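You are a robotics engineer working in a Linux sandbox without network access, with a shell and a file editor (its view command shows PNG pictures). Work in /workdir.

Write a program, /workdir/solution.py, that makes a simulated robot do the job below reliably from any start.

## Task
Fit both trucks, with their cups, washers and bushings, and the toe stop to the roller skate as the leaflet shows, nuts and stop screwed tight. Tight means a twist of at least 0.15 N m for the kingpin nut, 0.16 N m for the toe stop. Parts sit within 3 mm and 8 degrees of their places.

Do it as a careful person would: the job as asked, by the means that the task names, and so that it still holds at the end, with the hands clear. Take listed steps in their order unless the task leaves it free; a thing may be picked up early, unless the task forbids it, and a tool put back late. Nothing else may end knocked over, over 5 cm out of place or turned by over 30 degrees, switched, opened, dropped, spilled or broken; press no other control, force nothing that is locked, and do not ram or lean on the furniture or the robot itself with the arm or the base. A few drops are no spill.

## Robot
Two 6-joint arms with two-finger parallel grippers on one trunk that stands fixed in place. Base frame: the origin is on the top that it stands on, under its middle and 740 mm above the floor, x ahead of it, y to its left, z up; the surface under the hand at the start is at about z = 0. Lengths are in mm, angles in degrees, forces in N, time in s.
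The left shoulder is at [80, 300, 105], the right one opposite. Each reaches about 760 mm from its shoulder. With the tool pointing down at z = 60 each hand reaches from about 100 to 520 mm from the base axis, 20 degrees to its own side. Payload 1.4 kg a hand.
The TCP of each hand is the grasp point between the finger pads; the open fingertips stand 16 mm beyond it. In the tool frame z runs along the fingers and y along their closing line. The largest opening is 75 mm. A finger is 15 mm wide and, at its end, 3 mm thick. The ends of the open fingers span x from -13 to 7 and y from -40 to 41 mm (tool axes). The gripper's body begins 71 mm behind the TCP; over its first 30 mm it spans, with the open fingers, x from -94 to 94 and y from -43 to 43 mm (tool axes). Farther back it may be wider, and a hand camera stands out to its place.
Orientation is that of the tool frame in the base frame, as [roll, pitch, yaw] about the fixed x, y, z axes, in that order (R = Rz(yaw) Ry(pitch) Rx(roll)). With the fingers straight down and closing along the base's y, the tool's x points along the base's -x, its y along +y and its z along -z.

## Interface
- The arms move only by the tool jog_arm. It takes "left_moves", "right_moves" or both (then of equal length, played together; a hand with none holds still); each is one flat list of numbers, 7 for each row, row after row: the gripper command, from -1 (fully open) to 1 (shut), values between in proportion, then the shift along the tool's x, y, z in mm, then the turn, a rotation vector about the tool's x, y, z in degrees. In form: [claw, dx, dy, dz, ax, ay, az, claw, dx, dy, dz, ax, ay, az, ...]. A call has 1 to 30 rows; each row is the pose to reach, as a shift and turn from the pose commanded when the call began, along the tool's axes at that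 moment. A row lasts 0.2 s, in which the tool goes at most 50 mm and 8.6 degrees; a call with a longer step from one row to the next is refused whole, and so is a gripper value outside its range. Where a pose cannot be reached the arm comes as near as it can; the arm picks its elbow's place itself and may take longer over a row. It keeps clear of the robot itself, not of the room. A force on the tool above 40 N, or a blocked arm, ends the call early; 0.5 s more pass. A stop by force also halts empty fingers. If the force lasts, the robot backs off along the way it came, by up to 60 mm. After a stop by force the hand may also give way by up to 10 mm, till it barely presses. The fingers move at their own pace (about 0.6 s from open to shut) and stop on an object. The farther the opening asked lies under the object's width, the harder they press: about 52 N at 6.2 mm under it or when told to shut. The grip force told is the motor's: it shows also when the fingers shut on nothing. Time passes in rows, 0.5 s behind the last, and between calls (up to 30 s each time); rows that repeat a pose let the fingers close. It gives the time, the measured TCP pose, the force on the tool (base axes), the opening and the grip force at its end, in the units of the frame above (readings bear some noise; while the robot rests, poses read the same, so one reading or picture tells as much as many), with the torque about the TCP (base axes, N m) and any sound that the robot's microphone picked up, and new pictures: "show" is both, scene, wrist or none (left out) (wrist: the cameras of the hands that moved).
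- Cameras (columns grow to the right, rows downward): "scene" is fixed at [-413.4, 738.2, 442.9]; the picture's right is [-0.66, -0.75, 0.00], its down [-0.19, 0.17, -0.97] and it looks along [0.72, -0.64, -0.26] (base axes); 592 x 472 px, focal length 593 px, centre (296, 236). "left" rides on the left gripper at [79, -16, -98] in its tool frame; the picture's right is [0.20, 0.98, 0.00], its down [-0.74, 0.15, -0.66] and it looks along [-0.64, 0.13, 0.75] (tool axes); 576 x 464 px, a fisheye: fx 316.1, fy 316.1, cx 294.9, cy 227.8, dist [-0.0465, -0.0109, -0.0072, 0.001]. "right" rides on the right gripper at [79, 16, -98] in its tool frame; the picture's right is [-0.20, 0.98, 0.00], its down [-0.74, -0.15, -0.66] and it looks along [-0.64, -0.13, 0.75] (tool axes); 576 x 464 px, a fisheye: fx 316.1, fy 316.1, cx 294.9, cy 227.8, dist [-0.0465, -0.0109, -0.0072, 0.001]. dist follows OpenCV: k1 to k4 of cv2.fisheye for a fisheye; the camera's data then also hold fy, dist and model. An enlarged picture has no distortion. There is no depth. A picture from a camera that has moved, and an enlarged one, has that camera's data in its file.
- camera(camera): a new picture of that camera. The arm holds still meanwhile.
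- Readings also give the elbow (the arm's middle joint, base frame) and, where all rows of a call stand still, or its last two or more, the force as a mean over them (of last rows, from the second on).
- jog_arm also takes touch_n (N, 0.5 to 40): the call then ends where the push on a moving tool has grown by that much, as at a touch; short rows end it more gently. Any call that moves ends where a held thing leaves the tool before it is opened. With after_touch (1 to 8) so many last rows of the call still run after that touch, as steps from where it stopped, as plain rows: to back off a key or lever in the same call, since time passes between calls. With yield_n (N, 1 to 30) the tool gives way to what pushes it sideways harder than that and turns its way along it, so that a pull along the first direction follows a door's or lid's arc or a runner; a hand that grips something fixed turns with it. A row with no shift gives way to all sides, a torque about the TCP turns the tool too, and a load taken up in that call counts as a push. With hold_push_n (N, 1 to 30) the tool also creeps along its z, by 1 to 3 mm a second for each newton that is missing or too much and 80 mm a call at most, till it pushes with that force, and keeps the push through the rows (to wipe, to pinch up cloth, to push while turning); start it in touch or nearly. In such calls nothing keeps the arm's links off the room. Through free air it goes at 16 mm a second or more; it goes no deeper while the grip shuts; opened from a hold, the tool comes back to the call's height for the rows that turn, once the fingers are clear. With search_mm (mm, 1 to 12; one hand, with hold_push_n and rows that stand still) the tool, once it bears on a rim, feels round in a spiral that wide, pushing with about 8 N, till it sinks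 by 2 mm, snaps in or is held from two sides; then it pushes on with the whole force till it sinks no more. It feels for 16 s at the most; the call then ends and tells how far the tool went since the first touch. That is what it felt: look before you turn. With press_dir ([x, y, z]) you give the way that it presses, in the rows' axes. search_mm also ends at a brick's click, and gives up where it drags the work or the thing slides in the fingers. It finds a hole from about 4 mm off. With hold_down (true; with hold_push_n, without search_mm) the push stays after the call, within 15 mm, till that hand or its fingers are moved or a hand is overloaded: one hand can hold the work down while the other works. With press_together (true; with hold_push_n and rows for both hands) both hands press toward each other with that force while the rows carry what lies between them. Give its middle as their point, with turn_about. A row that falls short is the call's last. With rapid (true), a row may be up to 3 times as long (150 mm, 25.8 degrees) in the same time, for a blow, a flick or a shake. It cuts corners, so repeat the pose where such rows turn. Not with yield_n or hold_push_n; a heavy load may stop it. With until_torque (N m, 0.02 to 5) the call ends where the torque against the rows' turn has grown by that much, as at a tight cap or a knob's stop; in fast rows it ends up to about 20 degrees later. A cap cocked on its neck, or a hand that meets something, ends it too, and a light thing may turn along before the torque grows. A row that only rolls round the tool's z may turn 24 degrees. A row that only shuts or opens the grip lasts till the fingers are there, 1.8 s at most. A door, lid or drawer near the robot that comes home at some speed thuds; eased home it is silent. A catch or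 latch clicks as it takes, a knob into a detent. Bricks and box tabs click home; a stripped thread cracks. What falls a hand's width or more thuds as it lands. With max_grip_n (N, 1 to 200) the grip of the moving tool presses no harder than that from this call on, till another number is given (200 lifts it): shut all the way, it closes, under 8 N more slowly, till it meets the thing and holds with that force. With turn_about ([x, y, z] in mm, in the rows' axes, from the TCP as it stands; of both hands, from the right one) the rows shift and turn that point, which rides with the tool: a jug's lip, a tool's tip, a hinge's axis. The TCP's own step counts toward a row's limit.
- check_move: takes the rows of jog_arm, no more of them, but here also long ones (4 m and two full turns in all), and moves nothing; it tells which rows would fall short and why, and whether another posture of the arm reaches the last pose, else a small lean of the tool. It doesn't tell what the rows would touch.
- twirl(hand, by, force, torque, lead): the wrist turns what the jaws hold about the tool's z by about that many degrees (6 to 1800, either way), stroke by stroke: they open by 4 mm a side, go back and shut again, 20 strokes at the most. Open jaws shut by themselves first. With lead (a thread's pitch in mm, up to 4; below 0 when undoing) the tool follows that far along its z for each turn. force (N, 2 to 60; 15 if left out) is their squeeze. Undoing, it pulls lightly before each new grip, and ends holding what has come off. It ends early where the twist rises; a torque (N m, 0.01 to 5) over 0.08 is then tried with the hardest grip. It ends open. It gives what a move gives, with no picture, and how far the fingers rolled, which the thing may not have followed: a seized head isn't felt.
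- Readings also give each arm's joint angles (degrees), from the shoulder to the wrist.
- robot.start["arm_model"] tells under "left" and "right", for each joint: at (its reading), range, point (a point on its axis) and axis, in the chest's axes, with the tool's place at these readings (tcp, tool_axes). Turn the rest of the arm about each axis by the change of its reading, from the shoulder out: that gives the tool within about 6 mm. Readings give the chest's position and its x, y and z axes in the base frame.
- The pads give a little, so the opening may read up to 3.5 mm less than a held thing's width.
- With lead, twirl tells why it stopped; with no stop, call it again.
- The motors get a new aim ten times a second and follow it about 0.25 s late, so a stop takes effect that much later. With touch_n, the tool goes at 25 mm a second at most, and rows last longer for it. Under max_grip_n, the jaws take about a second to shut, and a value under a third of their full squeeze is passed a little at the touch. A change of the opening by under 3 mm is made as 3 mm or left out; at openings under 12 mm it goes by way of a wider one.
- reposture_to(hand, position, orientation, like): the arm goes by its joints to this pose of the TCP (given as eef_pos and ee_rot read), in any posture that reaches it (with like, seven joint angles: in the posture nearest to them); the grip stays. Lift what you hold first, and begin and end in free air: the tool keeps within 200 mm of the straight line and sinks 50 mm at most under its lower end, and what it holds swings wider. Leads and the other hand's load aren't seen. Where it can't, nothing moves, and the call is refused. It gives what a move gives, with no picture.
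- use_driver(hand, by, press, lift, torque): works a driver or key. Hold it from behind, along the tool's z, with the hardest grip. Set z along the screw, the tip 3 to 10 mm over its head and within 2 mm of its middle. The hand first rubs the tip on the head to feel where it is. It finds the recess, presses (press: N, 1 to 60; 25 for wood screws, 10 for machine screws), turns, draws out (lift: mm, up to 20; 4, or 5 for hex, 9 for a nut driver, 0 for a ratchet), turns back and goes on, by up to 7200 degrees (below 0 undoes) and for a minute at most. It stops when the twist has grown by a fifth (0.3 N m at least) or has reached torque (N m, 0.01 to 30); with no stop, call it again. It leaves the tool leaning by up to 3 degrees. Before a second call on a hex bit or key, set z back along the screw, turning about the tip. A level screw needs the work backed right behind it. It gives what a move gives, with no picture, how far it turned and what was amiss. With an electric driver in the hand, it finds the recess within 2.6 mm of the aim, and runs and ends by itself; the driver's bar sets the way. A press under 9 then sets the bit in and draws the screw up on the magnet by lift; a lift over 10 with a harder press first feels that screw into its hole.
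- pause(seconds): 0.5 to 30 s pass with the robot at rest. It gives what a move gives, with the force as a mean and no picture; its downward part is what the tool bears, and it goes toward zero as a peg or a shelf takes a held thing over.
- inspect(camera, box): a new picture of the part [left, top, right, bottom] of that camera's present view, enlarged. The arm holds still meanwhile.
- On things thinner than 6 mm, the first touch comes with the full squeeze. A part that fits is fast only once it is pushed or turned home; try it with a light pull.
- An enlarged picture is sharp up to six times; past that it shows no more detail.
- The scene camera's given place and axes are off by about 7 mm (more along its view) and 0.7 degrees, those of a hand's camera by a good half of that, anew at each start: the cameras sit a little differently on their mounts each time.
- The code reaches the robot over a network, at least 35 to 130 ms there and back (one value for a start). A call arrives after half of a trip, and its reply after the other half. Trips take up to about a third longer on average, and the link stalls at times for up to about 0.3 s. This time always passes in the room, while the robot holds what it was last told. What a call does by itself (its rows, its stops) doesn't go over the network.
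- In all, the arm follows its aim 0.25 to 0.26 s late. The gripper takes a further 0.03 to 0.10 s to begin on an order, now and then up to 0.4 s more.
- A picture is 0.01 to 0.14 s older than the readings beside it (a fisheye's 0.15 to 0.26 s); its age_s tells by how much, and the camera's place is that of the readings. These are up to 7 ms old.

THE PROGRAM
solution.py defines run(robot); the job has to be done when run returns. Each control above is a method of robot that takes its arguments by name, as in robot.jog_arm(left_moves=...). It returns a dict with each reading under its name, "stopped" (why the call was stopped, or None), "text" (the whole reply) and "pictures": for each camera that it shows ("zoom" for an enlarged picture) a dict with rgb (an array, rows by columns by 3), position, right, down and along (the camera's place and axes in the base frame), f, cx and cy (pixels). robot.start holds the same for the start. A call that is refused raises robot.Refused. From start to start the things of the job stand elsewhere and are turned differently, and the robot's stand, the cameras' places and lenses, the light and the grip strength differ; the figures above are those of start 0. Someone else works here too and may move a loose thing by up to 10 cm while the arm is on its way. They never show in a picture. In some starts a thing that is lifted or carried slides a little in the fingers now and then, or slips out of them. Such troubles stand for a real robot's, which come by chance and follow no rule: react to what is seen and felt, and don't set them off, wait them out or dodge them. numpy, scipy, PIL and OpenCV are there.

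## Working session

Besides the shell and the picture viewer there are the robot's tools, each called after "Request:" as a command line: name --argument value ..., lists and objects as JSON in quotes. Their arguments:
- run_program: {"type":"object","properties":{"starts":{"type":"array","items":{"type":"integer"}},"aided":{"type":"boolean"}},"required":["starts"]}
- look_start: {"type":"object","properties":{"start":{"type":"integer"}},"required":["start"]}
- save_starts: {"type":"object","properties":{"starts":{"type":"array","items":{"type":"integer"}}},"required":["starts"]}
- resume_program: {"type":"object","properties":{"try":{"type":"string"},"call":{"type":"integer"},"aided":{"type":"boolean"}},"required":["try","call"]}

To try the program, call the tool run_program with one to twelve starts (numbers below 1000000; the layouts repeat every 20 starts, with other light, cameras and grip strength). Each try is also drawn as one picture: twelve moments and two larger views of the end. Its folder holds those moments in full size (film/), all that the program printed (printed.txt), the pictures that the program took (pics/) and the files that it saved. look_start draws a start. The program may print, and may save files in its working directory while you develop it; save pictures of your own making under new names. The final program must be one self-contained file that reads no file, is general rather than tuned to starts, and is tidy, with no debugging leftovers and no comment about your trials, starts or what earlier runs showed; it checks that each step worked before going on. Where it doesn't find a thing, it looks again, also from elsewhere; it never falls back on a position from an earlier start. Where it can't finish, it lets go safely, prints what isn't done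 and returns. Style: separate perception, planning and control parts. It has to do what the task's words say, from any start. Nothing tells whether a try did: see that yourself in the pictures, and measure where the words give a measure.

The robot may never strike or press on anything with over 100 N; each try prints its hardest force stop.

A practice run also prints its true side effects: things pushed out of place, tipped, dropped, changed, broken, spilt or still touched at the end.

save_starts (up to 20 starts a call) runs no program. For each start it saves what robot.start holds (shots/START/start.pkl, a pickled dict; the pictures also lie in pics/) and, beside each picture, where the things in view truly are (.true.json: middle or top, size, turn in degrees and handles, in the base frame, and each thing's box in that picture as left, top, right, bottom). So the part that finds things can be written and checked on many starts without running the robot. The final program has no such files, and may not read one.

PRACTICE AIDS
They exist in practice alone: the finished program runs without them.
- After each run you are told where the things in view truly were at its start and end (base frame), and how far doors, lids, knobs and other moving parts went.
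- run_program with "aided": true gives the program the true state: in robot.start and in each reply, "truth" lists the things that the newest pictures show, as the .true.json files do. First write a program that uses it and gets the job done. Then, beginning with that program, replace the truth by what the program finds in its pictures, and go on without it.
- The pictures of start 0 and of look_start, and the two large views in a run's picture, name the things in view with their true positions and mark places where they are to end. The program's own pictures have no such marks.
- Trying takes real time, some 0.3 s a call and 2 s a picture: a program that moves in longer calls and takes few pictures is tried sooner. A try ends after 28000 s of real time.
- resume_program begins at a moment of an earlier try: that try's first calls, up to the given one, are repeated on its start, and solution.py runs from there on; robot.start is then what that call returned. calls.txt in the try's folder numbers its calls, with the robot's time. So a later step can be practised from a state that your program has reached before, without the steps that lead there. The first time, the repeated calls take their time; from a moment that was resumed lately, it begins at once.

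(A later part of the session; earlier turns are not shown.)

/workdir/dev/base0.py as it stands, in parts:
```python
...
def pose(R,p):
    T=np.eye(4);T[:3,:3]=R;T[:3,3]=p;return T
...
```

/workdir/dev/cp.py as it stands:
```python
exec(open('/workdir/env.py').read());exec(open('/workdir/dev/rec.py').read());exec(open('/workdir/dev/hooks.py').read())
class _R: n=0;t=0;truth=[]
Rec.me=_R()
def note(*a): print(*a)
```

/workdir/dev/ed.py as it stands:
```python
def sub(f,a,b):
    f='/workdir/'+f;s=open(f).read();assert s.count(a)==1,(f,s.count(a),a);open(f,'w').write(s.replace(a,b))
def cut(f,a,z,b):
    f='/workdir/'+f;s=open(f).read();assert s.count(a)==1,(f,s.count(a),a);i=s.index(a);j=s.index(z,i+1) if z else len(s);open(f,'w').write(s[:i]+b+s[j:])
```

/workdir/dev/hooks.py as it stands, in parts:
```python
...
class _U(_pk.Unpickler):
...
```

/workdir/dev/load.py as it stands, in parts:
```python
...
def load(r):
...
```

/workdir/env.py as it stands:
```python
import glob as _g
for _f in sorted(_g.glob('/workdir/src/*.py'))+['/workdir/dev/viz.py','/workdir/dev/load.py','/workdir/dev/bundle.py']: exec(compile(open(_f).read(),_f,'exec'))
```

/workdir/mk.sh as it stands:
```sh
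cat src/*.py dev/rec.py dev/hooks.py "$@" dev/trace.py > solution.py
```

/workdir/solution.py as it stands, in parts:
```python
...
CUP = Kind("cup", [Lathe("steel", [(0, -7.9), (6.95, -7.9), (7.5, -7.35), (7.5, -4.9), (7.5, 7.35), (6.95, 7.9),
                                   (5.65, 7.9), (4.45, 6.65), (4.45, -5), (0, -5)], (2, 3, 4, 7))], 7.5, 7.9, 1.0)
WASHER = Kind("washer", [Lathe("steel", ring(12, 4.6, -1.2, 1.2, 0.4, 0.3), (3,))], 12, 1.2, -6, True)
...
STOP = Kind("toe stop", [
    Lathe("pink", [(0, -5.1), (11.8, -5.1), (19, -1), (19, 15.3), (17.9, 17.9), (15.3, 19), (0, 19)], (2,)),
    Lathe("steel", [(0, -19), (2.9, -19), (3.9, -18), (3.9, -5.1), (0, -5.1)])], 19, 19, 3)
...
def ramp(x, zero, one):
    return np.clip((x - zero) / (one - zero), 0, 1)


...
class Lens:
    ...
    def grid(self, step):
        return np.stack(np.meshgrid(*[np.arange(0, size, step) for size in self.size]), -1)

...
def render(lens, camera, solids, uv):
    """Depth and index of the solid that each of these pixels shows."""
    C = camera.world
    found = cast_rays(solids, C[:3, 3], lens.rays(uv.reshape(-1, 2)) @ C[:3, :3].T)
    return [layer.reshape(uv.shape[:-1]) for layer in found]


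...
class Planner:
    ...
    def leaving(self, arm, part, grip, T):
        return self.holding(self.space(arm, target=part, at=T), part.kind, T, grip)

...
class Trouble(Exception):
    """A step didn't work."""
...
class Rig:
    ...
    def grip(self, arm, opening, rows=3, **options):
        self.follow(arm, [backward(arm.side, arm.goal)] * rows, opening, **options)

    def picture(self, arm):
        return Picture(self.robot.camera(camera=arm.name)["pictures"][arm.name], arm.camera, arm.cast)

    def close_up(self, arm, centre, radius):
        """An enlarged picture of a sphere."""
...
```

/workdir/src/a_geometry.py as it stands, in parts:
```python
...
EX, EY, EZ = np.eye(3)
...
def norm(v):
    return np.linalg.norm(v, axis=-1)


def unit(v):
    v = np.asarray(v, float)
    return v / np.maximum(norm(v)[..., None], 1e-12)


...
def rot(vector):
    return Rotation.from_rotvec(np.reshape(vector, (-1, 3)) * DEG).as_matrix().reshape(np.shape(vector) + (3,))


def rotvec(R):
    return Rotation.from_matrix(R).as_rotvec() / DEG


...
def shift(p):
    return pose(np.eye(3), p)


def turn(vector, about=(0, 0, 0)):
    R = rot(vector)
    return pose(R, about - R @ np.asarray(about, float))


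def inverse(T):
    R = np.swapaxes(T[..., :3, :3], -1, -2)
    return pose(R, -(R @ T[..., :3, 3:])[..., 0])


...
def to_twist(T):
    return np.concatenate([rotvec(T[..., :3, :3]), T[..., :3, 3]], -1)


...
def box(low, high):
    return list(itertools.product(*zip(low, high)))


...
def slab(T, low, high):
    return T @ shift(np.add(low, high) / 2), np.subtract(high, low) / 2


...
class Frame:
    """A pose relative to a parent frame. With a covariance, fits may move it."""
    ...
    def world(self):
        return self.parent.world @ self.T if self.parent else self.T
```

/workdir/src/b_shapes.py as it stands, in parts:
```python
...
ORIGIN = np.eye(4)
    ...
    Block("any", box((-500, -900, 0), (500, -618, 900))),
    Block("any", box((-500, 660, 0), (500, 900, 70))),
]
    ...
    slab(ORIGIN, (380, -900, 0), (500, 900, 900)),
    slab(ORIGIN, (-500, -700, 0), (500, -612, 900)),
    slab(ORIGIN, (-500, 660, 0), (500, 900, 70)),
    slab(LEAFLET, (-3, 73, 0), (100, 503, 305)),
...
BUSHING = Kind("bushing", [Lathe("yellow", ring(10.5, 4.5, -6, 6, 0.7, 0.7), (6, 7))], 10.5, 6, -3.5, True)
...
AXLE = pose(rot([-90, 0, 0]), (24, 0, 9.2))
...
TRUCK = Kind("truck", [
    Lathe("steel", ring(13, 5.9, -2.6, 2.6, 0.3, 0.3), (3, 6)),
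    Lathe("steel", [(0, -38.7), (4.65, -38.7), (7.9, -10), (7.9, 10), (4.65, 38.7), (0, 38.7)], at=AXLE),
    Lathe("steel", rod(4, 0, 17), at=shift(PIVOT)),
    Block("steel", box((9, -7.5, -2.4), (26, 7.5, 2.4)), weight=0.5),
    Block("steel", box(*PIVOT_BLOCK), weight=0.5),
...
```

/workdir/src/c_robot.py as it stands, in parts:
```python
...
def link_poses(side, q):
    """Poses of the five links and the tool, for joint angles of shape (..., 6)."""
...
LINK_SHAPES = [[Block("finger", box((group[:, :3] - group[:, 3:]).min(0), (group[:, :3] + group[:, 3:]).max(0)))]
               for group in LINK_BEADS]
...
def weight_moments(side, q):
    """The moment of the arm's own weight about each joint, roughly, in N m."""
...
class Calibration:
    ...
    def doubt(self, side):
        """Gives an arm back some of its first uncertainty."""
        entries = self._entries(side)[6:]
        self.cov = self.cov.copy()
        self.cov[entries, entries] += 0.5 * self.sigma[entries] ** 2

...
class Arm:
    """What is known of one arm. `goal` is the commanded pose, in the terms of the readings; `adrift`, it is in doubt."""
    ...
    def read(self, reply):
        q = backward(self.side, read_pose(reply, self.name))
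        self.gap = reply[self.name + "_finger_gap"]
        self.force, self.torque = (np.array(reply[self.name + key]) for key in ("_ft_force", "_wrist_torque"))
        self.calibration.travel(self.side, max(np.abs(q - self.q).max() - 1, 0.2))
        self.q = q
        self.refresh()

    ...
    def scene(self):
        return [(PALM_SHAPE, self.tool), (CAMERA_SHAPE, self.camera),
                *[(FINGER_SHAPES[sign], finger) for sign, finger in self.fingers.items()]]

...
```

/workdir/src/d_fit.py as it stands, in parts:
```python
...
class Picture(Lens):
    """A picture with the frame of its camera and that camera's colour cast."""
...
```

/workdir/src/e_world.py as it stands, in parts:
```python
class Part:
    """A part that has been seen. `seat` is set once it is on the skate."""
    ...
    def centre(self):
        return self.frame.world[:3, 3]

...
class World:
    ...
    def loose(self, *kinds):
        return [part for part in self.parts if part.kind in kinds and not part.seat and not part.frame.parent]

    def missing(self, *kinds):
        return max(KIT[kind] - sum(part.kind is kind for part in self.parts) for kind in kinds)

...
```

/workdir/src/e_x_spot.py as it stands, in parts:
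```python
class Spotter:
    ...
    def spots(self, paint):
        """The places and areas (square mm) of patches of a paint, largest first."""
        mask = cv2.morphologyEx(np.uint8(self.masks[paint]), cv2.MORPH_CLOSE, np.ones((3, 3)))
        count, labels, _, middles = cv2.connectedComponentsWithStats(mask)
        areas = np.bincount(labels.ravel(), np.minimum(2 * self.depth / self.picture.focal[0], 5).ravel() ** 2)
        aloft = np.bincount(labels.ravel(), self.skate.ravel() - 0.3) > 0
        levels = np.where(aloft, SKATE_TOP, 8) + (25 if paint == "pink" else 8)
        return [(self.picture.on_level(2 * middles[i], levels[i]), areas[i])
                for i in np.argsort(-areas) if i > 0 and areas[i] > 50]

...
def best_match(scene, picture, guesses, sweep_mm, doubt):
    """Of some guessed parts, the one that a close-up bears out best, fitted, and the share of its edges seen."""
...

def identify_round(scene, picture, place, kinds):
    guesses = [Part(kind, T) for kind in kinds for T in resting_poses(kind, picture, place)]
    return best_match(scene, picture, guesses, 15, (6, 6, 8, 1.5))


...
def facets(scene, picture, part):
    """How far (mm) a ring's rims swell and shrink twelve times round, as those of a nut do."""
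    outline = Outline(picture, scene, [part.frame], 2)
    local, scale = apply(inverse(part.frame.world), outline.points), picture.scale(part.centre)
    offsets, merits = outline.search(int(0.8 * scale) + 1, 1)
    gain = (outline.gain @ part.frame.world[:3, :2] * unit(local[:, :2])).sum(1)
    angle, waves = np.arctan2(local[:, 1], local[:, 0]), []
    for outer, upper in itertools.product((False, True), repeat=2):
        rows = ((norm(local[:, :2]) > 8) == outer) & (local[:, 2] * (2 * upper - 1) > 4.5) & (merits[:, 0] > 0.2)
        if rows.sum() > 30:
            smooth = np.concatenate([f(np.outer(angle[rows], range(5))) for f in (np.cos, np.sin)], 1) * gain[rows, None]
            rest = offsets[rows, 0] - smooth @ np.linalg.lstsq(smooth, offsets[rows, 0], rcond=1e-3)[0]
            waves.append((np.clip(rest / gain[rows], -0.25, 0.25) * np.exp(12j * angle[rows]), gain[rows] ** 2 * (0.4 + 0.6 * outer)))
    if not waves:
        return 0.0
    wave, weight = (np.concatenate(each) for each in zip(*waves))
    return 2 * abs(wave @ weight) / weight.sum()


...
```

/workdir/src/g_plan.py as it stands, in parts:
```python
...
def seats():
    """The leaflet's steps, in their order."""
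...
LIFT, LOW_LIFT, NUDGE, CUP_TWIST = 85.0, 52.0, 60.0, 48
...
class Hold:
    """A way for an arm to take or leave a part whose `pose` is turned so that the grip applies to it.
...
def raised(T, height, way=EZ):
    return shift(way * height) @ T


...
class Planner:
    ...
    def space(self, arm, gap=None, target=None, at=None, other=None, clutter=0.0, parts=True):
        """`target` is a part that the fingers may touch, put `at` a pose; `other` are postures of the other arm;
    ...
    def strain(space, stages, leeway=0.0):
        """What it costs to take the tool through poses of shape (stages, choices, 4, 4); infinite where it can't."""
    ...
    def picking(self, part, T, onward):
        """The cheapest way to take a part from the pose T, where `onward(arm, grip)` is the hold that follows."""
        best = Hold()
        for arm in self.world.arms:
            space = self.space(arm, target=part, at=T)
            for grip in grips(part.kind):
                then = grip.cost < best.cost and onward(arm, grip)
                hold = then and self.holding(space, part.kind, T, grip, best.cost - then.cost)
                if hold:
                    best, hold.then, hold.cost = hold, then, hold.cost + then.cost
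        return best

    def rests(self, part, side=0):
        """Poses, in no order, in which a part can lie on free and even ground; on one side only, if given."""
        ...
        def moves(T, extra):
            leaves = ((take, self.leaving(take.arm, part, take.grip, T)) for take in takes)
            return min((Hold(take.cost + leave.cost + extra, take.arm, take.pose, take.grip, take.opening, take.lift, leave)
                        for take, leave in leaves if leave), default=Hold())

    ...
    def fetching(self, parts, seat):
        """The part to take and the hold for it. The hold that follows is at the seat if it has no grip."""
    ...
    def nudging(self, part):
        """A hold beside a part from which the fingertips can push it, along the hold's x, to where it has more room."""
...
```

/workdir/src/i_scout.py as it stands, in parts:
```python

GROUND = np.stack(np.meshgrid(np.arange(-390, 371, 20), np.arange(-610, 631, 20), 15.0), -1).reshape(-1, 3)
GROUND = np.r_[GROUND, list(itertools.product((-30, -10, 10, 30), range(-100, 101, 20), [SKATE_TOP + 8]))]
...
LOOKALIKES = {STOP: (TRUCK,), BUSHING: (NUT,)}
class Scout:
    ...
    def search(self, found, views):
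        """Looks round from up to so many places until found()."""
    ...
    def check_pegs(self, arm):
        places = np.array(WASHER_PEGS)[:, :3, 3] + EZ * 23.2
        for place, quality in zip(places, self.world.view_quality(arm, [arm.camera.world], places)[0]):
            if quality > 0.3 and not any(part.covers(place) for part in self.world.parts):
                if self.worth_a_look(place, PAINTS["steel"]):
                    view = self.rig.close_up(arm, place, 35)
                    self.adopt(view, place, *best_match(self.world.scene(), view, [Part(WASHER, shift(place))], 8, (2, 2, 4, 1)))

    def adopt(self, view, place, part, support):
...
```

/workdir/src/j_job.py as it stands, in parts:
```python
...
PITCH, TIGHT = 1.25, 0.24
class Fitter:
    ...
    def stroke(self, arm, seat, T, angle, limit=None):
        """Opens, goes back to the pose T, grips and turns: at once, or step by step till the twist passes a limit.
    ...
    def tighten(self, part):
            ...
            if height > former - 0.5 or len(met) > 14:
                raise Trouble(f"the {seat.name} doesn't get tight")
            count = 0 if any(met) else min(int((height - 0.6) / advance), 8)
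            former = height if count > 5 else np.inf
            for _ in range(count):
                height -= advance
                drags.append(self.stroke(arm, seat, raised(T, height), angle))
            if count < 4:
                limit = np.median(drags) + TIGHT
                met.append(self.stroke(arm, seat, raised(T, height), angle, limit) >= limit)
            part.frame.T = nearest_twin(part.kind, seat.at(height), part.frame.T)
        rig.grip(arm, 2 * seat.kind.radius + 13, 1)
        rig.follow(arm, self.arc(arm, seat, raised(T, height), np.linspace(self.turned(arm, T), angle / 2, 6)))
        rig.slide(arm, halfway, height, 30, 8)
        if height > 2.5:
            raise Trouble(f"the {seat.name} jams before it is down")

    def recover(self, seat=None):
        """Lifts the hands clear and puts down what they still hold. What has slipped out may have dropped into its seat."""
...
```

View /workdir/pics/m.png

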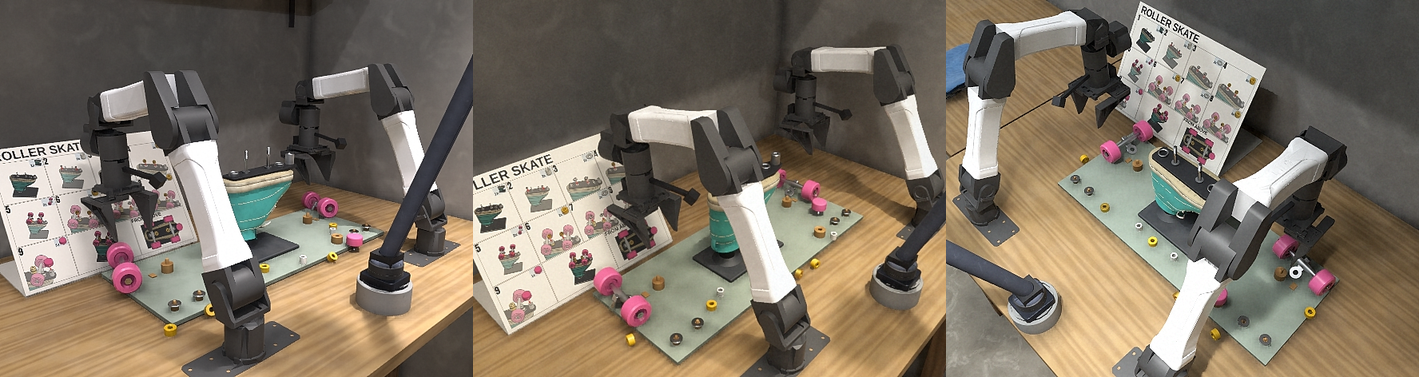

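```bash
cd /workdir && cat > e1.py <<'E'
exec(open('dev/ed.py').read())
sub('src/b_shapes.py','box((-500, 660, 0), (500, 900, 70))','box((-500, 605, 0), (500, 900, 70))')
sub('src/b_shapes.py','''    slab(ORIGIN, (-500, -700, 0), (500, -612, 900)),
''','''    slab(ORIGIN, (-500, -700, 0), (500, -618, 70)),
    slab(ORIGIN, (-500, -700, 70), (500, -595, 900)),
''')
sub('src/b_shapes.py','(-500, 660, 0), (500, 900, 70)','(-500, 630, 0), (500, 900, 70)')
sub('src/i_scout.py','np.arange(-610, 631, 20)','np.arange(-610, 591, 20)')
E
python3 e1.py; export OMP_NUM_THREADS=1 OPENBLAS_NUM_THREADS=1
cat > t9.py <<'E'
exec(open('dev/cp.py').read())
import time
run='025_start102'
L=load('runs/'+run);n,f=_U(open('runs/%s/cp_0331.pkl'%run,'rb')).load()
for n,place,kinds in ((369,(-109,-221,22),[BUSHING]),(483,(-212,-134,10),[BUSHING]),(528,(-256,-236,10),[BUSHING])):
    e=L[n];a=f.world.arms[e['kw']['camera']=='right'];k=max(x['n'] for x in L if x['n']<n and x['name']=='jog_arm');a.read(L[k]['r'])
    v=Picture(e['r']['pictures']['zoom'],a.camera,a.cast);t=time.time();p,s=identify_round(f.world.scene(),v,np.array(place,float),kinds);print(n,p.centre,s,time.time()-t)
n,f=_U(open(sorted(glob.glob('runs/%s/cp_*'%run))[0],'rb')).load();P=f.world.parts;f.world.parts=[]
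for n,place,kinds in ((11,(-94,200,19),[BUSHING]),(22,(57,-367,6),[BUSHING])):
    e=L[n];a=f.world.arms[e['kw']['camera']=='right'];k=max(x['n'] for x in L if x['n']<n and x['name']=='jog_arm');a.read(L[k]['r'])
    v=Picture(e['r']['pictures']['zoom'],a.camera,a.cast);t=time.time();p,s=identify_round(f.world.scene(),v,np.array(place,float),kinds);print(n,p.centre,s,time.time()-t)
n,f=_U(open('runs/025_start104/cp_0712.pkl','rb')).load()
part=f.world.loose(TRUCK)[0];seat=seats()[7];Pl=f.planner
B=shift(EZ*39)@turn(-EY*26)@shift(-AXLE[:3,3])
for yaw in range(0,360,45):
    T=pose(rot(EZ*yaw))@B;T[:2,3]=(50,-150);part.frame.T=T;out=[yaw]
    for i in range(5):
        _,h=Pl.fetching([part],seat)
        if h: out.append('ok %d'%h.cost);break
        h=Pl.nudging(part)
        if not h: out.append('STUCK');break
        part.frame.T=raised(part.frame.T,45,h.pose[:3,0]);out.append(part.centre[:2].round())
    print(*out,flush=True)
E
timeout 570 python3 t9.py
```

```text
369 [-107.46 -222.98   18.  ] 0.0 0.2173914909362793
483 [-208.86 -134.89   10.58] 0.0 0.2429811954498291
528 [-253.05 -240.29   10.61] 0.0 0.21575331687927246
11 [-94.03 200.58  18.78] 0.7115652267256215 0.26435041427612305
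22 [  57.04 -367.67    6.24] 0.7098168105357174 0.2682499885559082
0 ok 15
45 [  48. -195.] ok 18
90 ok 15
135 ok 16
180 [  27. -189.] ok 4
225 ok 4
270 ok 4
315 [  38. -193.] [  36. -238.] [  58. -277.] ok 15
```

```bash
cd /workdir && sed -n 1,45p src/a_geometry.py; echo ......; awk 'length>120{print FILENAME":"FNR": "$0}' src/*.py; python3 -m pyflakes --version 2>&1 | head -1; cat src/*.py | grep -n -E "#" | grep -v "# ====" | head -20
```

```text
"""Fits the trucks and the toe stop to a roller skate with two arms.

Lengths are in mm and angles in degrees. A pose is a 4 x 4 matrix, and a twist is a
rotation vector followed by a shift. The file has five parts: geometry, the shapes
of the job, perception, planning and control.
"""
import contextlib
import functools
import itertools

import cv2
import numpy as np
from scipy.linalg import block_diag
from scipy.spatial import ConvexHull
from scipy.spatial.transform import Rotation

# ======================================================================================
# Geometry
# ======================================================================================

EX, EY, EZ = np.eye(3)
DEG = np.pi / 180


def norm(v):
    return np.linalg.norm(v, axis=-1)


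def unit(v):
    v = np.asarray(v, float)
    return v / np.maximum(norm(v)[..., None], 1e-12)


def angle_between(a, b):
    return np.arccos(np.clip((unit(a) * unit(b)).sum(-1), -1, 1)) / DEG


def rot(vector):
    return Rotation.from_rotvec(np.reshape(vector, (-1, 3)) * DEG).as_matrix().reshape(np.shape(vector) + (3,))


def rotvec(R):
    return Rotation.from_matrix(R).as_rotvec() / DEG


......
src/c_robot.py:163:         q = q + zero + gain * (q - (20, 25, 80, 45, 90, 0)) / 60 + sag * weight_moments(side, q) + play * backlash + near
src/c_robot.py:208:     """What is known of one arm. `goal` is the commanded pose, in the terms of the readings; `adrift`, it is in doubt."""
src/c_robot.py:255:         return [(shape, Frame(self.calibration.base @ T)) for shape, T in zip(LINK_SHAPES, link_poses(self.side, self.q))]
src/e_world.py:138:         known, fitted = self.calibration.cov, [part.frame for part in self.parts if part.seat and not part.seat.threaded]
src/e_x_spot.py:127:     return [([solids[i][0]], solids[i][1]) for i in np.unique(render(picture, picture.camera, solids, picture.grid(12))[1])
src/e_x_spot.py:158:             smooth = np.concatenate([f(np.outer(angle[rows], range(5))) for f in (np.cos, np.sin)], 1) * gain[rows, None]
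src/e_x_spot.py:160:             waves.append((np.clip(rest / gain[rows], -0.25, 0.25) * np.exp(12j * angle[rows]), gain[rows] ** 2 * (0.4 + 0.6 * outer)))
src/g_plan.py:154:         cost = self.strain(space, [raised(poses @ in_part, h) for h in (seat.release, seat.entry, seat.entry + 18)], leeway)
src/g_plan.py:170:         """The longest stroke at a seat that can be entered halfway, as its angle, the arm, and the tool's first pose."""
src/g_plan.py:197:                     cost += 3 * (hold.arm is space.arm) * ramp(norm(to_twist(inverse(hold.pose @ hold.grip.pose) @ tools)), 60, 0)
src/g_plan.py:235:             axes = {WASHER: [EZ], STOP: [EX, unit(EX - EZ / 4), unit(EX - EZ / 4), -EZ]}.get(kind, [EZ, EX, unit(EX - EZ / 4)])
src/g_plan.py:250:         takes = list({(take.arm, take.grip.lean, take.grip.pose[:3, 1].round().tobytes()): take for take in takes[::-1]}.values())
src/g_plan.py:255:             return min((Hold(take.cost + leave.cost + extra, take.arm, take.pose, take.grip, take.opening, take.lift, leave)
src/g_plan.py:262:             found = [moves(T, 400 - norm(rotvec(T[:3, :3].T @ part.frame.T[:3, :3])) * (part.kind is TRUCK) - 50 * T[2, 2])
src/g_plan.py:293:             cost += self.strain(self.space(arm, 6, part), [*stages[::-1], *[raised(stages[-1], h) for h in (25, LOW_LIFT)]])
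src/i_scout.py:101:         return looks < ((0, 2) if CUP in kinds else (1, 4))[self.world.missing(*kinds, *LOOKALIKES.get(kinds[0], ())) > 0]
src/i_scout.py:109:                     self.adopt(view, place, *best_match(self.world.scene(), view, [Part(WASHER, shift(place))], 8, (2, 2, 4, 1)))
src/j_job.py:206:         for push, part_turn in zip((6, 6, 10, 10, 16, 16, 24, 24), np.tile(np.r_[angles, angles[::-1]], 2).reshape(8, -1)):
src/j_job.py:319:         """Lifts the hands clear and puts down what they still hold. What has slipped out may have dropped into its seat."""
src/j_job.py:337:                 leaves = (self.planner.leaving(arm, arm.held, self.hold.grip, T) for T in self.planner.rests(arm.held)[:60])
python3.13: No module named pyflakes
18:# Geometry
262:# The shapes of the job. The world frame is the board's: the table top under its middle.
390:# The robot: kinematics, outer shape, and the error of its readings
474:# Each section of a finger is its z, the x of its back and of its front, and its thickness.
661:# Perception
1315:# Planning
1763:# Control
1770:# A fit to a picture that shows too little can fail in its arithmetic. That counts as trouble, too.
```

```bash
cd /workdir && cat > e1.py <<'E'
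exec(open('dev/ed.py').read())
sub('src/a_geometry.py','''The file has five parts: geometry, the shapes
of the job, perception, planning and control.''','''The file has six parts: geometry, the shapes
of the job, the robot's model, perception, planning and control.''')
sub('src/c_robot.py','''        q = q + zero + gain * (q - (20, 25, 80, 45, 90, 0)) / 60 + sag * weight_moments(side, q) + play * backlash + near
''','''        q = (q + zero + gain * (q - (20, 25, 80, 45, 90, 0)) / 60 + sag * weight_moments(side, q)
             + play * backlash + near)
''')
sub('src/c_robot.py','''    """What is known of one arm. `goal` is the commanded pose, in the terms of the readings; `adrift`, it is in doubt."""
''','''    """What is known of one arm.

    `goal` is the commanded pose, in the terms of the readings; it is in doubt while the arm is `adrift`.
    """
''')
sub('src/c_robot.py','''        return [(shape, Frame(self.calibration.base @ T)) for shape, T in zip(LINK_SHAPES, link_poses(self.side, self.q))]
''','''        return [(shape, Frame(self.calibration.base @ T))
                for shape, T in zip(LINK_SHAPES, link_poses(self.side, self.q))]
''')
sub('src/e_world.py','''        known, fitted = self.calibration.cov, [part''','''        known = self.calibration.cov
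        fitted = [part''')
cut('src/e_x_spot.py','    return [([solids[i][0]], solids[i][1])','\n\ndef identify_round','''    shown = np.unique(render(picture, picture.camera, solids, picture.grid(12))[1])
    return [([solids[i][0]], solids[i][1]) for i in shown if i >= 0]
''')
cut('src/e_x_spot.py','            smooth = np.concatenate(','    if not waves','''            smooth = np.hstack([f(np.outer(angle[rows], range(5))) for f in (np.cos, np.sin)]) * gain[rows, None]
            rest = offsets[rows, 0] - smooth @ np.linalg.lstsq(smooth, offsets[rows, 0], rcond=1e-3)[0]
            waves.append((np.clip(rest / gain[rows], -0.25, 0.25) * np.exp(12j * angle[rows]),
                          gain[rows] ** 2 * (0.4 + 0.6 * outer)))
''')
sub('src/g_plan.py','''        cost = self.strain(space, [raised(poses @ in_part, h) for h in (seat.release, seat.entry, seat.entry + 18)], leeway)
''','''        stages = [raised(poses @ in_part, height) for height in (seat.release, seat.entry, seat.entry + 18)]
        cost = self.strain(space, stages, leeway)
''')
sub('src/g_plan.py','''"""The longest stroke at a seat that can be entered halfway, as its angle, the arm, and the tool's first pose."""''','''"""The longest stroke at a seat that can be entered halfway: its angle, the arm, and the tool's first pose."""''')
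sub('src/g_plan.py','''                    cost += 3 * (hold.arm is space.arm) * ramp(norm(to_twist(inverse(hold.pose @ hold.grip.pose) @ tools)), 60, 0)
''','''                    apart = norm(to_twist(inverse(hold.pose @ hold.grip.pose) @ tools))
                    cost += 3 * (hold.arm is space.arm) * ramp(apart, 60, 0)
''')
sub('src/g_plan.py','''            axes = {WASHER: [EZ], STOP: [EX, unit(EX - EZ / 4), unit(EX - EZ / 4), -EZ]}.get(kind, [EZ, EX, unit(EX - EZ / 4)])
''','''            dipping = unit(EX - EZ / 4)
            axes = {WASHER: [EZ], STOP: [EX, dipping, dipping, -EZ]}.get(kind, [EZ, EX, dipping])
''')
sub('src/g_plan.py','''        takes = list({(take.arm, take.grip.lean, take.grip.pose[:3, 1].round().tobytes()): take for take in takes[::-1]}.values())
''','''        takes = list({(take.arm, take.grip.lean, take.grip.pose[:3, 1].round().tobytes()): take
                      for take in takes[::-1]}.values())
''')
sub('src/g_plan.py','''            return min((Hold(take.cost + leave.cost + extra, take.arm, take.pose, take.grip, take.opening, take.lift, leave)
                        for take, leave in leaves if leave), default=Hold())
''','''            return min((Hold(take.cost + leave.cost + extra, take.arm, take.pose, take.grip, take.opening, take.lift,
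                             leave) for take, leave in leaves if leave), default=Hold())
''')
sub('src/g_plan.py','''            found = [moves(T, 400 - norm(rotvec(T[:3, :3].T @ part.frame.T[:3, :3])) * (part.kind is TRUCK) - 50 * T[2, 2])
                     for T in rests[:30]]
''','''            for T in rests[:30]:
                turned = norm(rotvec(T[:3, :3].T @ part.frame.T[:3, :3])) * (part.kind is TRUCK)
                found.append(moves(T, 400 - turned - 50 * T[2, 2]))
''')
sub('src/g_plan.py','''        for arm in self.world.arms:
            cost = self.strain(self.space(arm, 6), [raised''','''        stages = [*stages[::-1], *[raised(stages[-1], height) for height in (25, LOW_LIFT)]]
        for arm in self.world.arms:
            cost = self.strain(self.space(arm, 6), [raised''')
sub('src/g_plan.py','''[*stages[::-1], *[raised(stages[-1], h) for h in (25, LOW_LIFT)]])''','stages)')
sub('src/i_scout.py','''        return looks < ((0, 2) if CUP in kinds else (1, 4))[self.world.missing(*kinds, *LOOKALIKES.get(kinds[0], ())) > 0]
''','''        if self.world.missing(*kinds, *LOOKALIKES.get(kinds[0], ())) > 0:
            return looks < (2 if CUP in kinds else 4)
        return looks < 1 and CUP not in kinds
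''')
sub('src/i_scout.py','''                    view = self.rig.close_up(arm, place, 35)
                    self.adopt(view, place, *best_match(self.world.scene(), view, [Part(WASHER, shift(place))], 8, (2, 2, 4, 1)))
''','''                    view, guess = self.rig.close_up(arm, place, 35), Part(WASHER, shift(place))
                    self.adopt(view, place, *best_match(self.world.scene(), view, [guess], 8, (2, 2, 4, 1)))
''')
sub('src/j_job.py','''        for push, part_turn in zip((6, 6, 10, 10, 16, 16, 24, 24), np.tile(np.r_[angles, angles[::-1]], 2).reshape(8, -1)):
''','''        part_turns = np.tile(np.r_[angles, angles[::-1]], 2).reshape(8, -1)
        for push, part_turn in zip((6, 6, 10, 10, 16, 16, 24, 24), part_turns):
''')
sub('src/j_job.py','''"""Lifts the hands clear and puts down what they still hold. What has slipped out may have dropped into its seat."""''','''"""Lifts the hands clear and puts down what they still hold. What has slipped out may lie in its seat."""''')
E
python3 e1.py; awk 'length>120{print FILENAME":"FNR": "$0}' src/*.py; cat src/*.py > solution.py; python3 - <<'E'
import ast,re
s=open('/workdir/solution.py').read();t=ast.parse(s)
defs=set()
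for n in ast.walk(t):
    if isinstance(n,(ast.FunctionDef,ast.ClassDef)): defs.add(n.name)
for n in t.body:
    if isinstance(n,ast.Assign):
        for x in ast.walk(n.targets[0]):
            if isinstance(x,ast.Name): defs.add(x.id)
print('unused',[d for d in defs if len(re.findall(r'\b%s\b'%d,s))<2])
attrs=set(re.findall(r'self\.(\w+)',s));print([a for a in attrs if len(re.findall(r'\.%s\b'%a,s))<2 and a not in defs])
for fn in ast.walk(t):
    if isinstance(fn,ast.FunctionDef):
        st={x.id for x in ast.walk(fn) if isinstance(x,ast.Name) and isinstance(x.ctx,ast.Store)}|{a.arg for a in fn.args.args}
        ld={x.id for x in ast.walk(fn) if isinstance(x,ast.Name) and isinstance(x.ctx,ast.Load)}
        if st-ld-{'_','self'}: print(fn.name,st-ld-{'_','self'})
E
```

```text
src/j_job.py:338:                 leaves = (self.planner.leaving(arm, arm.held, self.hold.grip, T) for T in self.planner.rests(arm.held)[:60])
unused ['__bool__', '__lt__']
['force', 'FLOOR', 'ROBOT_SIGMA', 'RUN_UP', 'NEARBY']
spots {'count'}
```

```bash
cd /workdir && for s in 103 110 111 79; do grep -E "stroke|TIGHTEN" runs/025_start$s/notes.txt | awk '/TIGHTEN/{printf "\n"} /stroke/{printf "%s%s ", ($5>0?"*"$7":":""), $11}'; done; echo; python3 - <<'E'
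import pickle,glob,collections,re
C=collections.Counter()
for fn in glob.glob('/workdir/runs/025_*/log.pkl'):
    f=open(fn,'rb')
    while 1:
        try:r=pickle.load(f)
        except EOFError:break
        if isinstance(r['r'],dict):
            for l in r['r'].get('text','').split('\n'):
                if re.search('sound|heard|crack|click|thud',l): C[l[:80]]+=1
print(C.most_common(12))
E
```

```text
0.05 0.05 0.02 0.09 0.07 0.06 0.01 0.06 0.00 0.08 0.06 0.04 -0.05 0.06 0.04 0.03 *108:0.04 *108:0.07 *108:0.01 *34:0.37 *46:0.29 
0.02 0.03 0.05 0.06 0.02 0.07 0.08 0.11 0.03 0.01 0.03 0.02 0.05 0.08 0.05 0.05 *108:0.03 *108:0.05 *107:0.15 *11:0.32 *46:0.35 
0.03 0.05 0.07 0.08 0.06 0.08 0.04 0.09 0.06 0.03 0.05 *109:0.03 *47:0.38 *10:0.37 
-0.02 0.07 0.02 0.03 0.02 0.07 0.09 0.08 0.03 0.04 0.02 0.05 0.06 0.03 0.03 0.01 0.07 0.05 *108:0.01 *107:0.07 *46:0.37 *10:0.33 
0.03 0.07 0.06 0.06 0.06 0.04 0.01 0.05 0.05 0.04 0.02 0.07 0.06 0.04 -0.01 0.03 *108:0.02 *108:0.01 *95:0.41 *46:0.63 
0.06 0.08 0.03 0.02 0.07 0.06 0.10 0.04 0.07 0.06 *107:0.04 *107:0.27 *22:0.48 *10:0.71 
0.06 0.04 0.01 0.02 0.01 0.05 0.06 0.08 0.03 0.03 0.05 0.06 0.05 0.04 0.02 0.04 0.07 0.05 *108:0.04 *108:0.07 *23:0.31 *107:0.19 *10:0.37 *10:0.39 
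0.04 0.04 0.04 0.03 0.02 0.04 0.00 0.06 0.05 0.06 0.02 0.05 -0.01 0.00 0.04 0.09 0.05 *107:0.02 *107:0.41 *22:0.48 
0.03 0.06 0.05 0.05 0.09 0.07 0.02 0.08 0.08 0.08 *108:0.09 *108:0.25 *10:0.61 *10:0.58 
0.03 0.03 0.06 0.09 0.06 0.02 0.05 0.07 0.06 0.04 0.06 0.03 0.09 0.01 -0.01 0.05 -0.02 0.04 *108:0.04 *108:0.10 *35:0.29 *58:0.51 
0.00 0.03 0.03 0.06 -0.03 0.03 0.07 0.00 0.04 0.03 -0.03 0.09 0.03 0.01 0.04 0.05 -0.01 -0.02 *108:0.06 *107:0.16 *82:0.54 *34:0.41 
0.04 0.05 0.06 0.04 0.04 0.06 0.07 0.05 0.08 0.08 0.03 *95:0.06 *96:0.01 *59:0.63 *10:0.55 
[('heard: thud', 45)]
```

```bash
cd /workdir && cat > a9.py <<'E'
import pickle,glob,re,sys
import numpy as np
for d in sorted(glob.glob('/workdir/runs/%s_*'%sys.argv[1])):
    f=open(d+'/log.pkl','rb');T={}
    while 1:
        try:r=pickle.load(f)
        except EOFError:break
        if isinstance(r['r'],dict) and r['name']=='inspect': T[r['n']]=r['r'].get('truth',[])
    step=None
    def yaw(n,after):
        ks=sorted([k for k in T if (k>n if after else k<n)],reverse=not after)
        for k in ks[:2]:
            C=[t for t in T[k] if t['name']==('toe stop' if 'toe' in step else 'kingpin nut') and t['centre'][2]>200]
            if C:
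                t=(min if 'front' in step else max)(C,key=lambda t:t['centre'][1]);return t['yaw']
        return np.nan
    out={};prev=None
    for l in open(d+'/notes.txt'):
        if 'STEP' in l: step=l.split('STEP ')[1].strip();prev=None
        m=re.search(r'\[(\d+) .* stroke (\S+) (\d+) (\S+) F (\S+) M (\S+)',l)
        if m and float(m[2])>0:
            y=yaw(int(m[1]),1)
            out.setdefault(step,[]).append('%s/%s:%s'%(m[4],'?' if prev is None else '%.0f'%((prev-y+90)%360-90),m[6].replace('0.','.')));prev=y
    print(d[-3:],' | '.join(' '.join(v[-4:]) for v in out.values()))
E
python3 a9.py 025
```

```text
102 
103 108/104:.07 108/79:.01 34/10:.37 46/3:.29 | 108/102:.05 107/94:.15 11/4:.32 46/5:.35 | 109/?:.03 47/45:.38 10/0:.37
104 
105 108/90:.03 108/90:.23 47/26:.40 10/4:.35 | 108/105:.01 108/109:.14 46/34:.36 10/1:.29 | 108/?:.08 107/106:.44 10/0:.77
106 108/104:-.01 107/83:.04 34/7:.27 11/1:.38 | 108/105:.03 107/79:.02 34/8:.32 34/1:.70 | 108/?:.06 108/109:.12 46/34:.63 10/0:.45
110 108/?:.01 107/91:.07 46/25:.37 10/5:.33 | 108/?:.02 108/100:.01 95/89:.41 46/15:.63 | 107/?:.04 107/108:.27 22/15:.48 10/0:.71
111 23/4:.31 107/14:.19 10/1:.37 10/0:.39 | 107/?:.02 107/85:.41 22/1:.48 | 108/?:.09 108/108:.25 10/7:.61 10/0:.58
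112 107/?:.11 106/71:.25 11/-4:.31 22/8:.31 | 108/?:-.01 107/108:.16 34/29:.53 34/1:.64 | 108/108:.10 108/108:.24 11/1:.39 10/0:.46
113 108/?:.00 106/69:.32 22/6:.45 | 23/4:.33 108/3:-.03 70/0:.29 35/1:.35 | 108/?:.27 10/2:.52 10/0:.46
116 108/101:.06 107/94:.15 46/9:.36 10/3:.41 | 108/?:.01 106/86:.34 22/5:.34 | 108/?:.05 108/107:.04 23/24:.31 11/6:.44
t79 108/?:.04 108/90:.10 35/16:.29 58/11:.51 | 108/?:.06 107/91:.16 82/54:.54 34/2:.41 | 95/?:.06 96/96:.01 59/56:.63 10/0:.55
t99 107/?:.08 108/91:.10 46/24:.34 10/3:.41 | 108/?:.06 108/107:.05 47/42:.41 10/9:.50 | 95/?:.00 95/96:.11 46/39:.46 9/0:.61
```

```bash
cd /workdir && cat > e1.py <<'E'
exec(open('dev/ed.py').read())
sub('src/j_job.py','''                leaves = (self.planner.leaving(arm, arm.held, self.hold.grip, T) for T in self.planner.rests(arm.held)[:60])
''','''                rests = self.planner.rests(arm.held)[:60]
                leaves = (self.planner.leaving(arm, arm.held, self.hold.grip, T) for T in rests)
''')
sub('src/e_x_spot.py','count, labels, _, middles = cv2','_, labels, _, middles = cv2')
sub('src/c_robot.py','''        self.gap = reply[self.name + "_finger_gap"]
        self.force, self.torque = (np.array(reply[self.name + key]) for key in ("_ft_force", "_wrist_torque"))
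''','''        self.gap, self.torque = reply[self.name + "_finger_gap"], reply[self.name + "_wrist_torque"]
''')
sub('src/j_job.py','''                limit = np.median(drags) + TIGHT
                met.append(self.stroke(arm, seat, raised(T, height), angle, limit) >= limit)
''','''                drag = np.median(drags)
                twist = self.stroke(arm, seat, raised(T, height), angle, drag + TIGHT) - drag
                met.append(twist > TIGHT - 0.005)
''')
sub('src/j_job.py','''            raise Trouble(f"the {seat.name} jams before it is down")
''','''            raise Trouble(f"the {seat.name} jams before it is down")
        print(f"The {seat.name} is down and holds a twist of {twist:.2f} N m.")
''')
s=open('dev/hooks.py').read()
if '_rd0' not in s: open('dev/hooks.py','a').write('''
_rd0=Arm.read
def _rd1(s,r): s.force=np.array(r[s.name+'_ft_force']);_rd0(s,r)
Arm.read=_rd1
''')
E
python3 e1.py; cat src/*.py > solution.py; export OMP_NUM_THREADS=1 OPENBLAS_NUM_THREADS=1; python3 -c "import solution" && timeout 280 python3 t1.py 1 3 19 | cut -c1-200 && timeout 280 python3 t9.py; grep -n "torque\|\.force" solution.py; rm -rf runs/025_*/pics runs/024_*/pics; cp solution.py old/final_v1.py
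```

```text
3 l2 r2 l0 r0 l0 r0 l10C>l4C r16E>r5C r0 l2 l1 r1 l2/l114 r5/r114 r1/r114 23s
19 l2 r3 r2 r3 r1 l2 l14E>l4C r15E>r5C l2 l7 l7 r10 l2/l114 l2/r108 r1/r102 40s
369 [-107.46 -222.98   18.  ] 0.0 0.22961735725402832
483 [-208.86 -134.89   10.58] 0.0 0.2480175495147705
528 [-253.05 -240.29   10.61] 0.0 0.236619234085083
11 [-94.03 200.58  18.78] 0.7115652267256215 0.28534436225891113
22 [  57.04 -367.67    6.24] 0.7098168105357174 0.2772643566131592
0 ok 15
45 [  48. -195.] ok 18
90 ok 15
135 ok 16
180 [  27. -189.] ok 4
225 ok 4
270 ok 4
315 [  38. -193.] [  36. -238.] [  58. -277.] ok 15
613:        self.gap, self.torque = reply[self.name + "_finger_gap"], reply[self.name + "_wrist_torque"]
2344:            if limit and not stop and (reached == 12 or arm.torque[2] < limit):
2348:        return arm.torque[2]
```

Request:
run_program --starts '[200,201,207,208,209,214,215,217,218,219,222,224]'

```text
start 200: the program ran to its end; ended at 1330 s after 757 calls; force stops 0; side effects: none; picture: runs/026_start200/film.png
truly, at the start (base frame, mm): pivot cup middle [199.0, -3.0, 20.0], turned 143.0 degrees; cushion washer middle [223.0, 263.0, 23.0], turned -90.0 degrees; yellow bushing middle [180.0, 357.0, 6.0], turned -21.0 degrees; skate truck middle [394.0, 330.0, 26.0], turned -112.0 degrees; yellow bushing middle [227.0, 88.0, 18.0], turned 8.0 degrees; cushion washer middle [223.0, 318.0, 23.0], turned -90.0 degrees; pivot cup middle [263.0, -193.0, 20.0], turned 8.0 degrees; cushion washer middle [223.0, -227.0, 23.0], turned -90.0 degrees; yellow bushing middle [177.0, -79.0, 11.0], turned -91.0 degrees; skate truck middle [400.0, -317.0, 21.0], turned 60.0 degrees; yellow bushing middle [289.0, -229.0, 18.0], turned -14.0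 degrees; cushion washer middle [223.0, -282.0, 23.0], turned -90.0 degrees; kingpin nut middle [219.0, 221.0, 18.0], turned 142.0 degrees; kingpin nut middle [179.0, 272.0, 11.0], turned -116.0 degrees; toe stop middle [183.0, -171.0, 19.0], turned -94.0 degrees; right wheel of the rear truck middle [443.0, 304.0, 39.0], turned to -8.9 degrees (shut 0.0, open 360.0)
truly, at the end (base frame, mm): pivot cup middle [319.0, 92.0, 211.0], turned 178.0 degrees; skate truck middle [318.0, 70.0, 223.0], turned 87.0 degrees; yellow bushing middle [318.0, 57.0, 215.0], turned -38.0 degrees; cushion washer middle [318.0, 57.0, 208.0], turned -82.0 degrees; pivot cup middle [317.0, -48.0, 211.0], turned -48.0 degrees; cushion washer middle [318.0, -11.0, 208.0], turned -3.0 degrees; skate truck middle [318.0, -25.0, 223.0], turned -92.0 degrees; yellow bushing middle [318.0, -11.0, 215.0], turned -43.0 degrees; kingpin nut middle [318.0, 57.0, 246.0], turned 68.0 degrees; kingpin nut middle [318.0, -11.0, 246.0], turned -177.0 degrees; toe stop middle [318.0, -83.0, 232.0], turned -9.0 degrees; skate leaflet middle [565.0, 288.0, 133.0], turned -89.0 degrees; right wheel of the rear truck middle [264.0, 83.0, 233.0], turned to 23.4 degrees (shut 0.0, open 360.0); left wheel of the rear truck middle [374.0, 78.0, 233.0], turned to -11.0 degrees (shut 0.0, open 360.0); roller skate middle [318.0, 15.0, 132.0], turned -90.0 degrees; right wheel of the front truck middle [372.0, -37.0, 233.0], turned to -17.1 degrees (shut 0.0, open 360.0)
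truly, parts that move: right wheel of the rear truck turns from 0 (shut) to 360 (open) degrees: -8.9 at the start, -10.7 to 23.4 on the way, 23.4 at the end; right wheel of the front truck turns from 0 (shut) to 360 (open) degrees: -16 at the start, -17.2 to -11.6 on the way, -17.1 at the end; left wheel of the rear truck turns from 0 (shut) to 360 (open) degrees: -8.9 at the start, -11 to -8.9 on the way, -11 at the end; left wheel of the front truck turns from 0 (shut) to 360 (open) degrees: -38.6 at the start, -57.2 to -38.4 on the way, -57.2 at the end
Fitting the front truck: the right arm was stopped: stopped in row 3 (right hand): the held thing left the tool; the commanded pose is now the measured one.
The rear nut is down and holds a twist of 0.25 N m.
Fitting the front nut: the right hand doesn't hold the part as it should.
Fitting the front nut: a nut lies otherwise than it seemed.
Fitting the front nut: a nut lay where it can't be gripped.
Fitting the front nut: a nut lies otherwise than it seemed.
The front nut is down and holds a twist of 0.26 N m.
The toe stop is down and holds a twist of 0.64 N m.
All parts are fitted and tight.

start 201: the program ran to its end; ended at 1261 s after 746 calls; force stops 0; side effects: none; picture: runs/026_start201/film.png
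truly, at the start (base frame, mm): pivot cup middle [259.0, 50.0, 20.0], turned 34.0 degrees; cushion washer middle [223.0, 163.0, 23.0], turned -90.0 degrees; yellow bushing middle [228.0, 92.0, 18.0], turned 147.0 degrees; skate truck middle [367.0, 247.0, 22.0], turned 63.0 degrees; yellow bushing middle [283.0, 257.0, 12.0], turned -39.0 degrees; cushion washer middle [223.0, 218.0, 23.0], turned -90.0 degrees; pivot cup middle [221.0, -20.0, 20.0], turned 149.0 degrees; cushion washer middle [223.0, -327.0, 23.0], turned -90.0 degrees; yellow bushing middle [229.0, -84.0, 18.0], turned 115.0 degrees; skate truck middle [335.0, -432.0, 21.0], turned 36.0 degrees; yellow bushing middle [271.0, -407.0, 18.0], turned 104.0 degrees; cushion washer middle [223.0, -382.0, 23.0], turned -90.0 degrees; kingpin nut middle [178.0, 52.0, 11.0], turned -39.0 degrees; kingpin nut middle [285.0, 108.0, 18.0], turned -133.0 degrees; toe stop middle [210.0, -179.0, 31.0], turned -100.0 degrees; left wheel of the rear truck middle [417.0, 227.0, 40.0], turned to 2.3 degrees (shut 0.0, open 360.0)
truly, at the end (base frame, mm): yellow bushing middle [318.0, -111.0, 232.0], turned 145.0 degrees; skate truck middle [318.0, -31.0, 223.0], turned 89.0 degrees; yellow bushing middle [318.0, -43.0, 232.0], turned 169.0 degrees; cushion washer middle [318.0, -112.0, 240.0], turned -122.0 degrees; pivot cup middle [318.0, -7.0, 211.0], turned 71.0 degrees; cushion washer middle [317.0, -43.0, 240.0], turned -98.0 degrees; skate truck middle [317.0, -123.0, 223.0], turned -92.0 degrees; yellow bushing middle [317.0, -111.0, 215.0], turned 110.0 degrees; cushion washer middle [317.0, -110.0, 208.0], turned -100.0 degrees; kingpin nut middle [317.0, -111.0, 246.0], turned 110.0 degrees;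 kingpin nut middle [318.0, -43.0, 246.0], turned -61.0 degrees; toe stop middle [317.0, -183.0, 232.0], turned -18.0 degrees; right wheel of the front truck middle [372.0, -136.0, 233.0], turned to -27.4 degrees (shut 0.0, open 360.0); left wheel of the front truck middle [262.0, -132.0, 233.0], turned to -22.8 degrees (shut 0.0, open 360.0); roller skate middle [318.0, -85.0, 132.0], turned -90.0 degrees; skate leaflet middle [576.0, 200.0, 133.0], turned -92.0 degrees
truly, parts that move: left wheel of the rear truck turns from 0 (shut) to 360 (open) degrees: 2.3 at the start, -12.8 to 2.3 on the way, -12.8 at the end; right wheel of the front truck turns from 0 (shut) to 360 (open) degrees: -23.2 at the start, -27.5 to -23.2 on the way, -27.4 at the end; right wheel of the rear truck turns from 0 (shut) to 360 (open) degrees: 3.6 at the start, -2.6 to 4.3 on the way, -2.6 at the end; left wheel of the front truck turns from 0 (shut) to 360 (open) degrees: -13 at the start, -23.8 to -11.5 on the way, -22.8 at the end
The rear nut is down and holds a twist of 0.29 N m.
The front nut is down and holds a twist of 0.36 N m.
The toe stop is down and holds a twist of 0.28 N m.
All parts are fitted and tight.

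start 207: the program ran to its end; ended at 1245 s after 749 calls; force stops 0; side effects: none; picture: runs/026_start207/film.png
truly, at the start (base frame, mm): pivot cup middle [251.0, 269.0, 20.0], turned 79.0 degrees; cushion washer middle [223.0, 363.0, 23.0], turned -90.0 degrees; yellow bushing middle [239.0, 308.0, 18.0], turned 112.0 degrees; skate truck middle [371.0, 423.0, 26.0], turned 83.0 degrees; yellow bushing middle [291.0, 472.0, 10.0], turned -16.0 degrees; cushion washer middle [223.0, 418.0, 23.0], turned -90.0 degrees; pivot cup middle [191.0, -68.0, 20.0], turned 32.0 degrees; cushion washer middle [223.0, -127.0, 23.0], turned -90.0 degrees; yellow bushing middle [169.0, 41.0, 10.0], turned 80.0 degrees; skate truck middle [391.0, -176.0, 26.0], turned -87.0 degrees; yellow bushing middle [478.0, -120.0, 6.0], turned -107.0 degrees; cushion washer middle [223.0, -182.0, 23.0], turned -90.0 degrees; kingpin nut middle [175.0, 96.0, 10.0], turned -81.0 degrees; toe stop middle [280.0, -139.0, 31.0], turned 135.0 degrees; left wheel of the rear truck middle [426.0, 421.0, 39.0], turned to -1.0 degrees (shut 0.0, open 360.0); right wheel of the front truck middle [446.0, -180.0, 39.0], turned to -7.5 degrees (shut 0.0, open 360.0)
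truly, at the end (base frame, mm): pivot cup middle [319.0, 192.0, 211.0], turned 112.0 degrees; skate truck middle [318.0, 169.0, 223.0], turned 87.0 degrees; skate truck middle [318.0, 76.0, 223.0], turned -92.0 degrees; kingpin nut middle [318.0, 89.0, 246.0], turned 152.0 degrees; toe stop middle [318.0, 17.0, 232.0], turned -138.0 degrees; right wheel of the rear truck middle [264.0, 183.0, 233.0], turned to -2.1 degrees (shut 0.0, open 360.0); left wheel of the rear truck middle [374.0, 177.0, 233.0], turned to -24.2 degrees (shut 0.0, open 360.0); roller skate middle [318.0, 115.0, 132.0], turned -90.0 degrees; skate leaflet middle [566.0, 412.0, 133.0], turned -90.0 degrees; skate kit board middle [318.0, 118.0, 21.0], turned -90.0 degrees; left wheel of the front truck middle [262.0, 67.0, 233.0], turned to -8.8 degrees (shut 0.0, open 360.0); right wheel of the front truck middle [372.0, 63.0, 233.0], turned to -8.6 degrees (shut 0.0, open 360.0)
truly, parts that move: left wheel of the rear truck turns from 0 (shut) to 360 (open) degrees: -1 at the start, -24.2 to -1 on the way, -24.2 at the end; right wheel of the front truck turns from 0 (shut) to 360 (open) degrees: -7.5 at the start, -8.7 to -7.5 on the way, -8.6 at the end; left wheel of the front truck turns from 0 (shut) to 360 (open) degrees: -7.4 at the start, -8.9 to -7.4 on the way, -8.8 at the end; right wheel of the rear truck turns from 0 (shut) to 360 (open) degrees: -1 at the start, -2.1 to -0.8 on the way, -2.1 at the end
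The rear nut is down and holds a twist of 0.54 N m.
The front nut is down and holds a twist of 0.35 N m.
The toe stop is down and holds a twist of 0.52 N m.
All parts are fitted and tight.

start 208: the program ran to its end; ended at 1286 s after 745 calls; force stops 0; side effects: none; picture: runs/026_start208/film.png
truly, at the start (base frame, mm): pivot cup middle [222.0, 8.0, 20.0], turned -128.0 degrees; cushion washer middle [223.0, 263.0, 23.0], turned -90.0 degrees; yellow bushing middle [271.0, 263.0, 18.0], turned -90.0 degrees; skate truck middle [399.0, 339.0, 22.0], turned -9.0 degrees; yellow bushing middle [179.0, 335.0, 11.0], turned 76.0 degrees; cushion washer middle [223.0, 318.0, 23.0], turned -90.0 degrees; pivot cup middle [189.0, -93.0, 20.0], turned 75.0 degrees; cushion washer middle [223.0, -227.0, 23.0], turned -90.0 degrees; yellow bushing middle [405.0, -309.0, 18.0], turned 97.0 degrees; skate truck middle [363.0, -227.0, 32.0], turned -90.0 degrees; yellow bushing middle [304.0, -287.0, 18.0], turned -90.0 degrees; cushion washer middle [223.0, -282.0, 23.0], turned -90.0 degrees; kingpin nut middle [178.0, 115.0, 11.0], turned -136.0 degrees; kingpin nut middle [204.0, 54.0, 18.0], turned 58.0 degrees; toe stop middle [179.0, -151.0, 19.0], turned 69.0 degrees; left wheel of the rear truck middle [397.0, 285.0, 40.0], turned to -29.4 degrees (shut 0.0, open 360.0)
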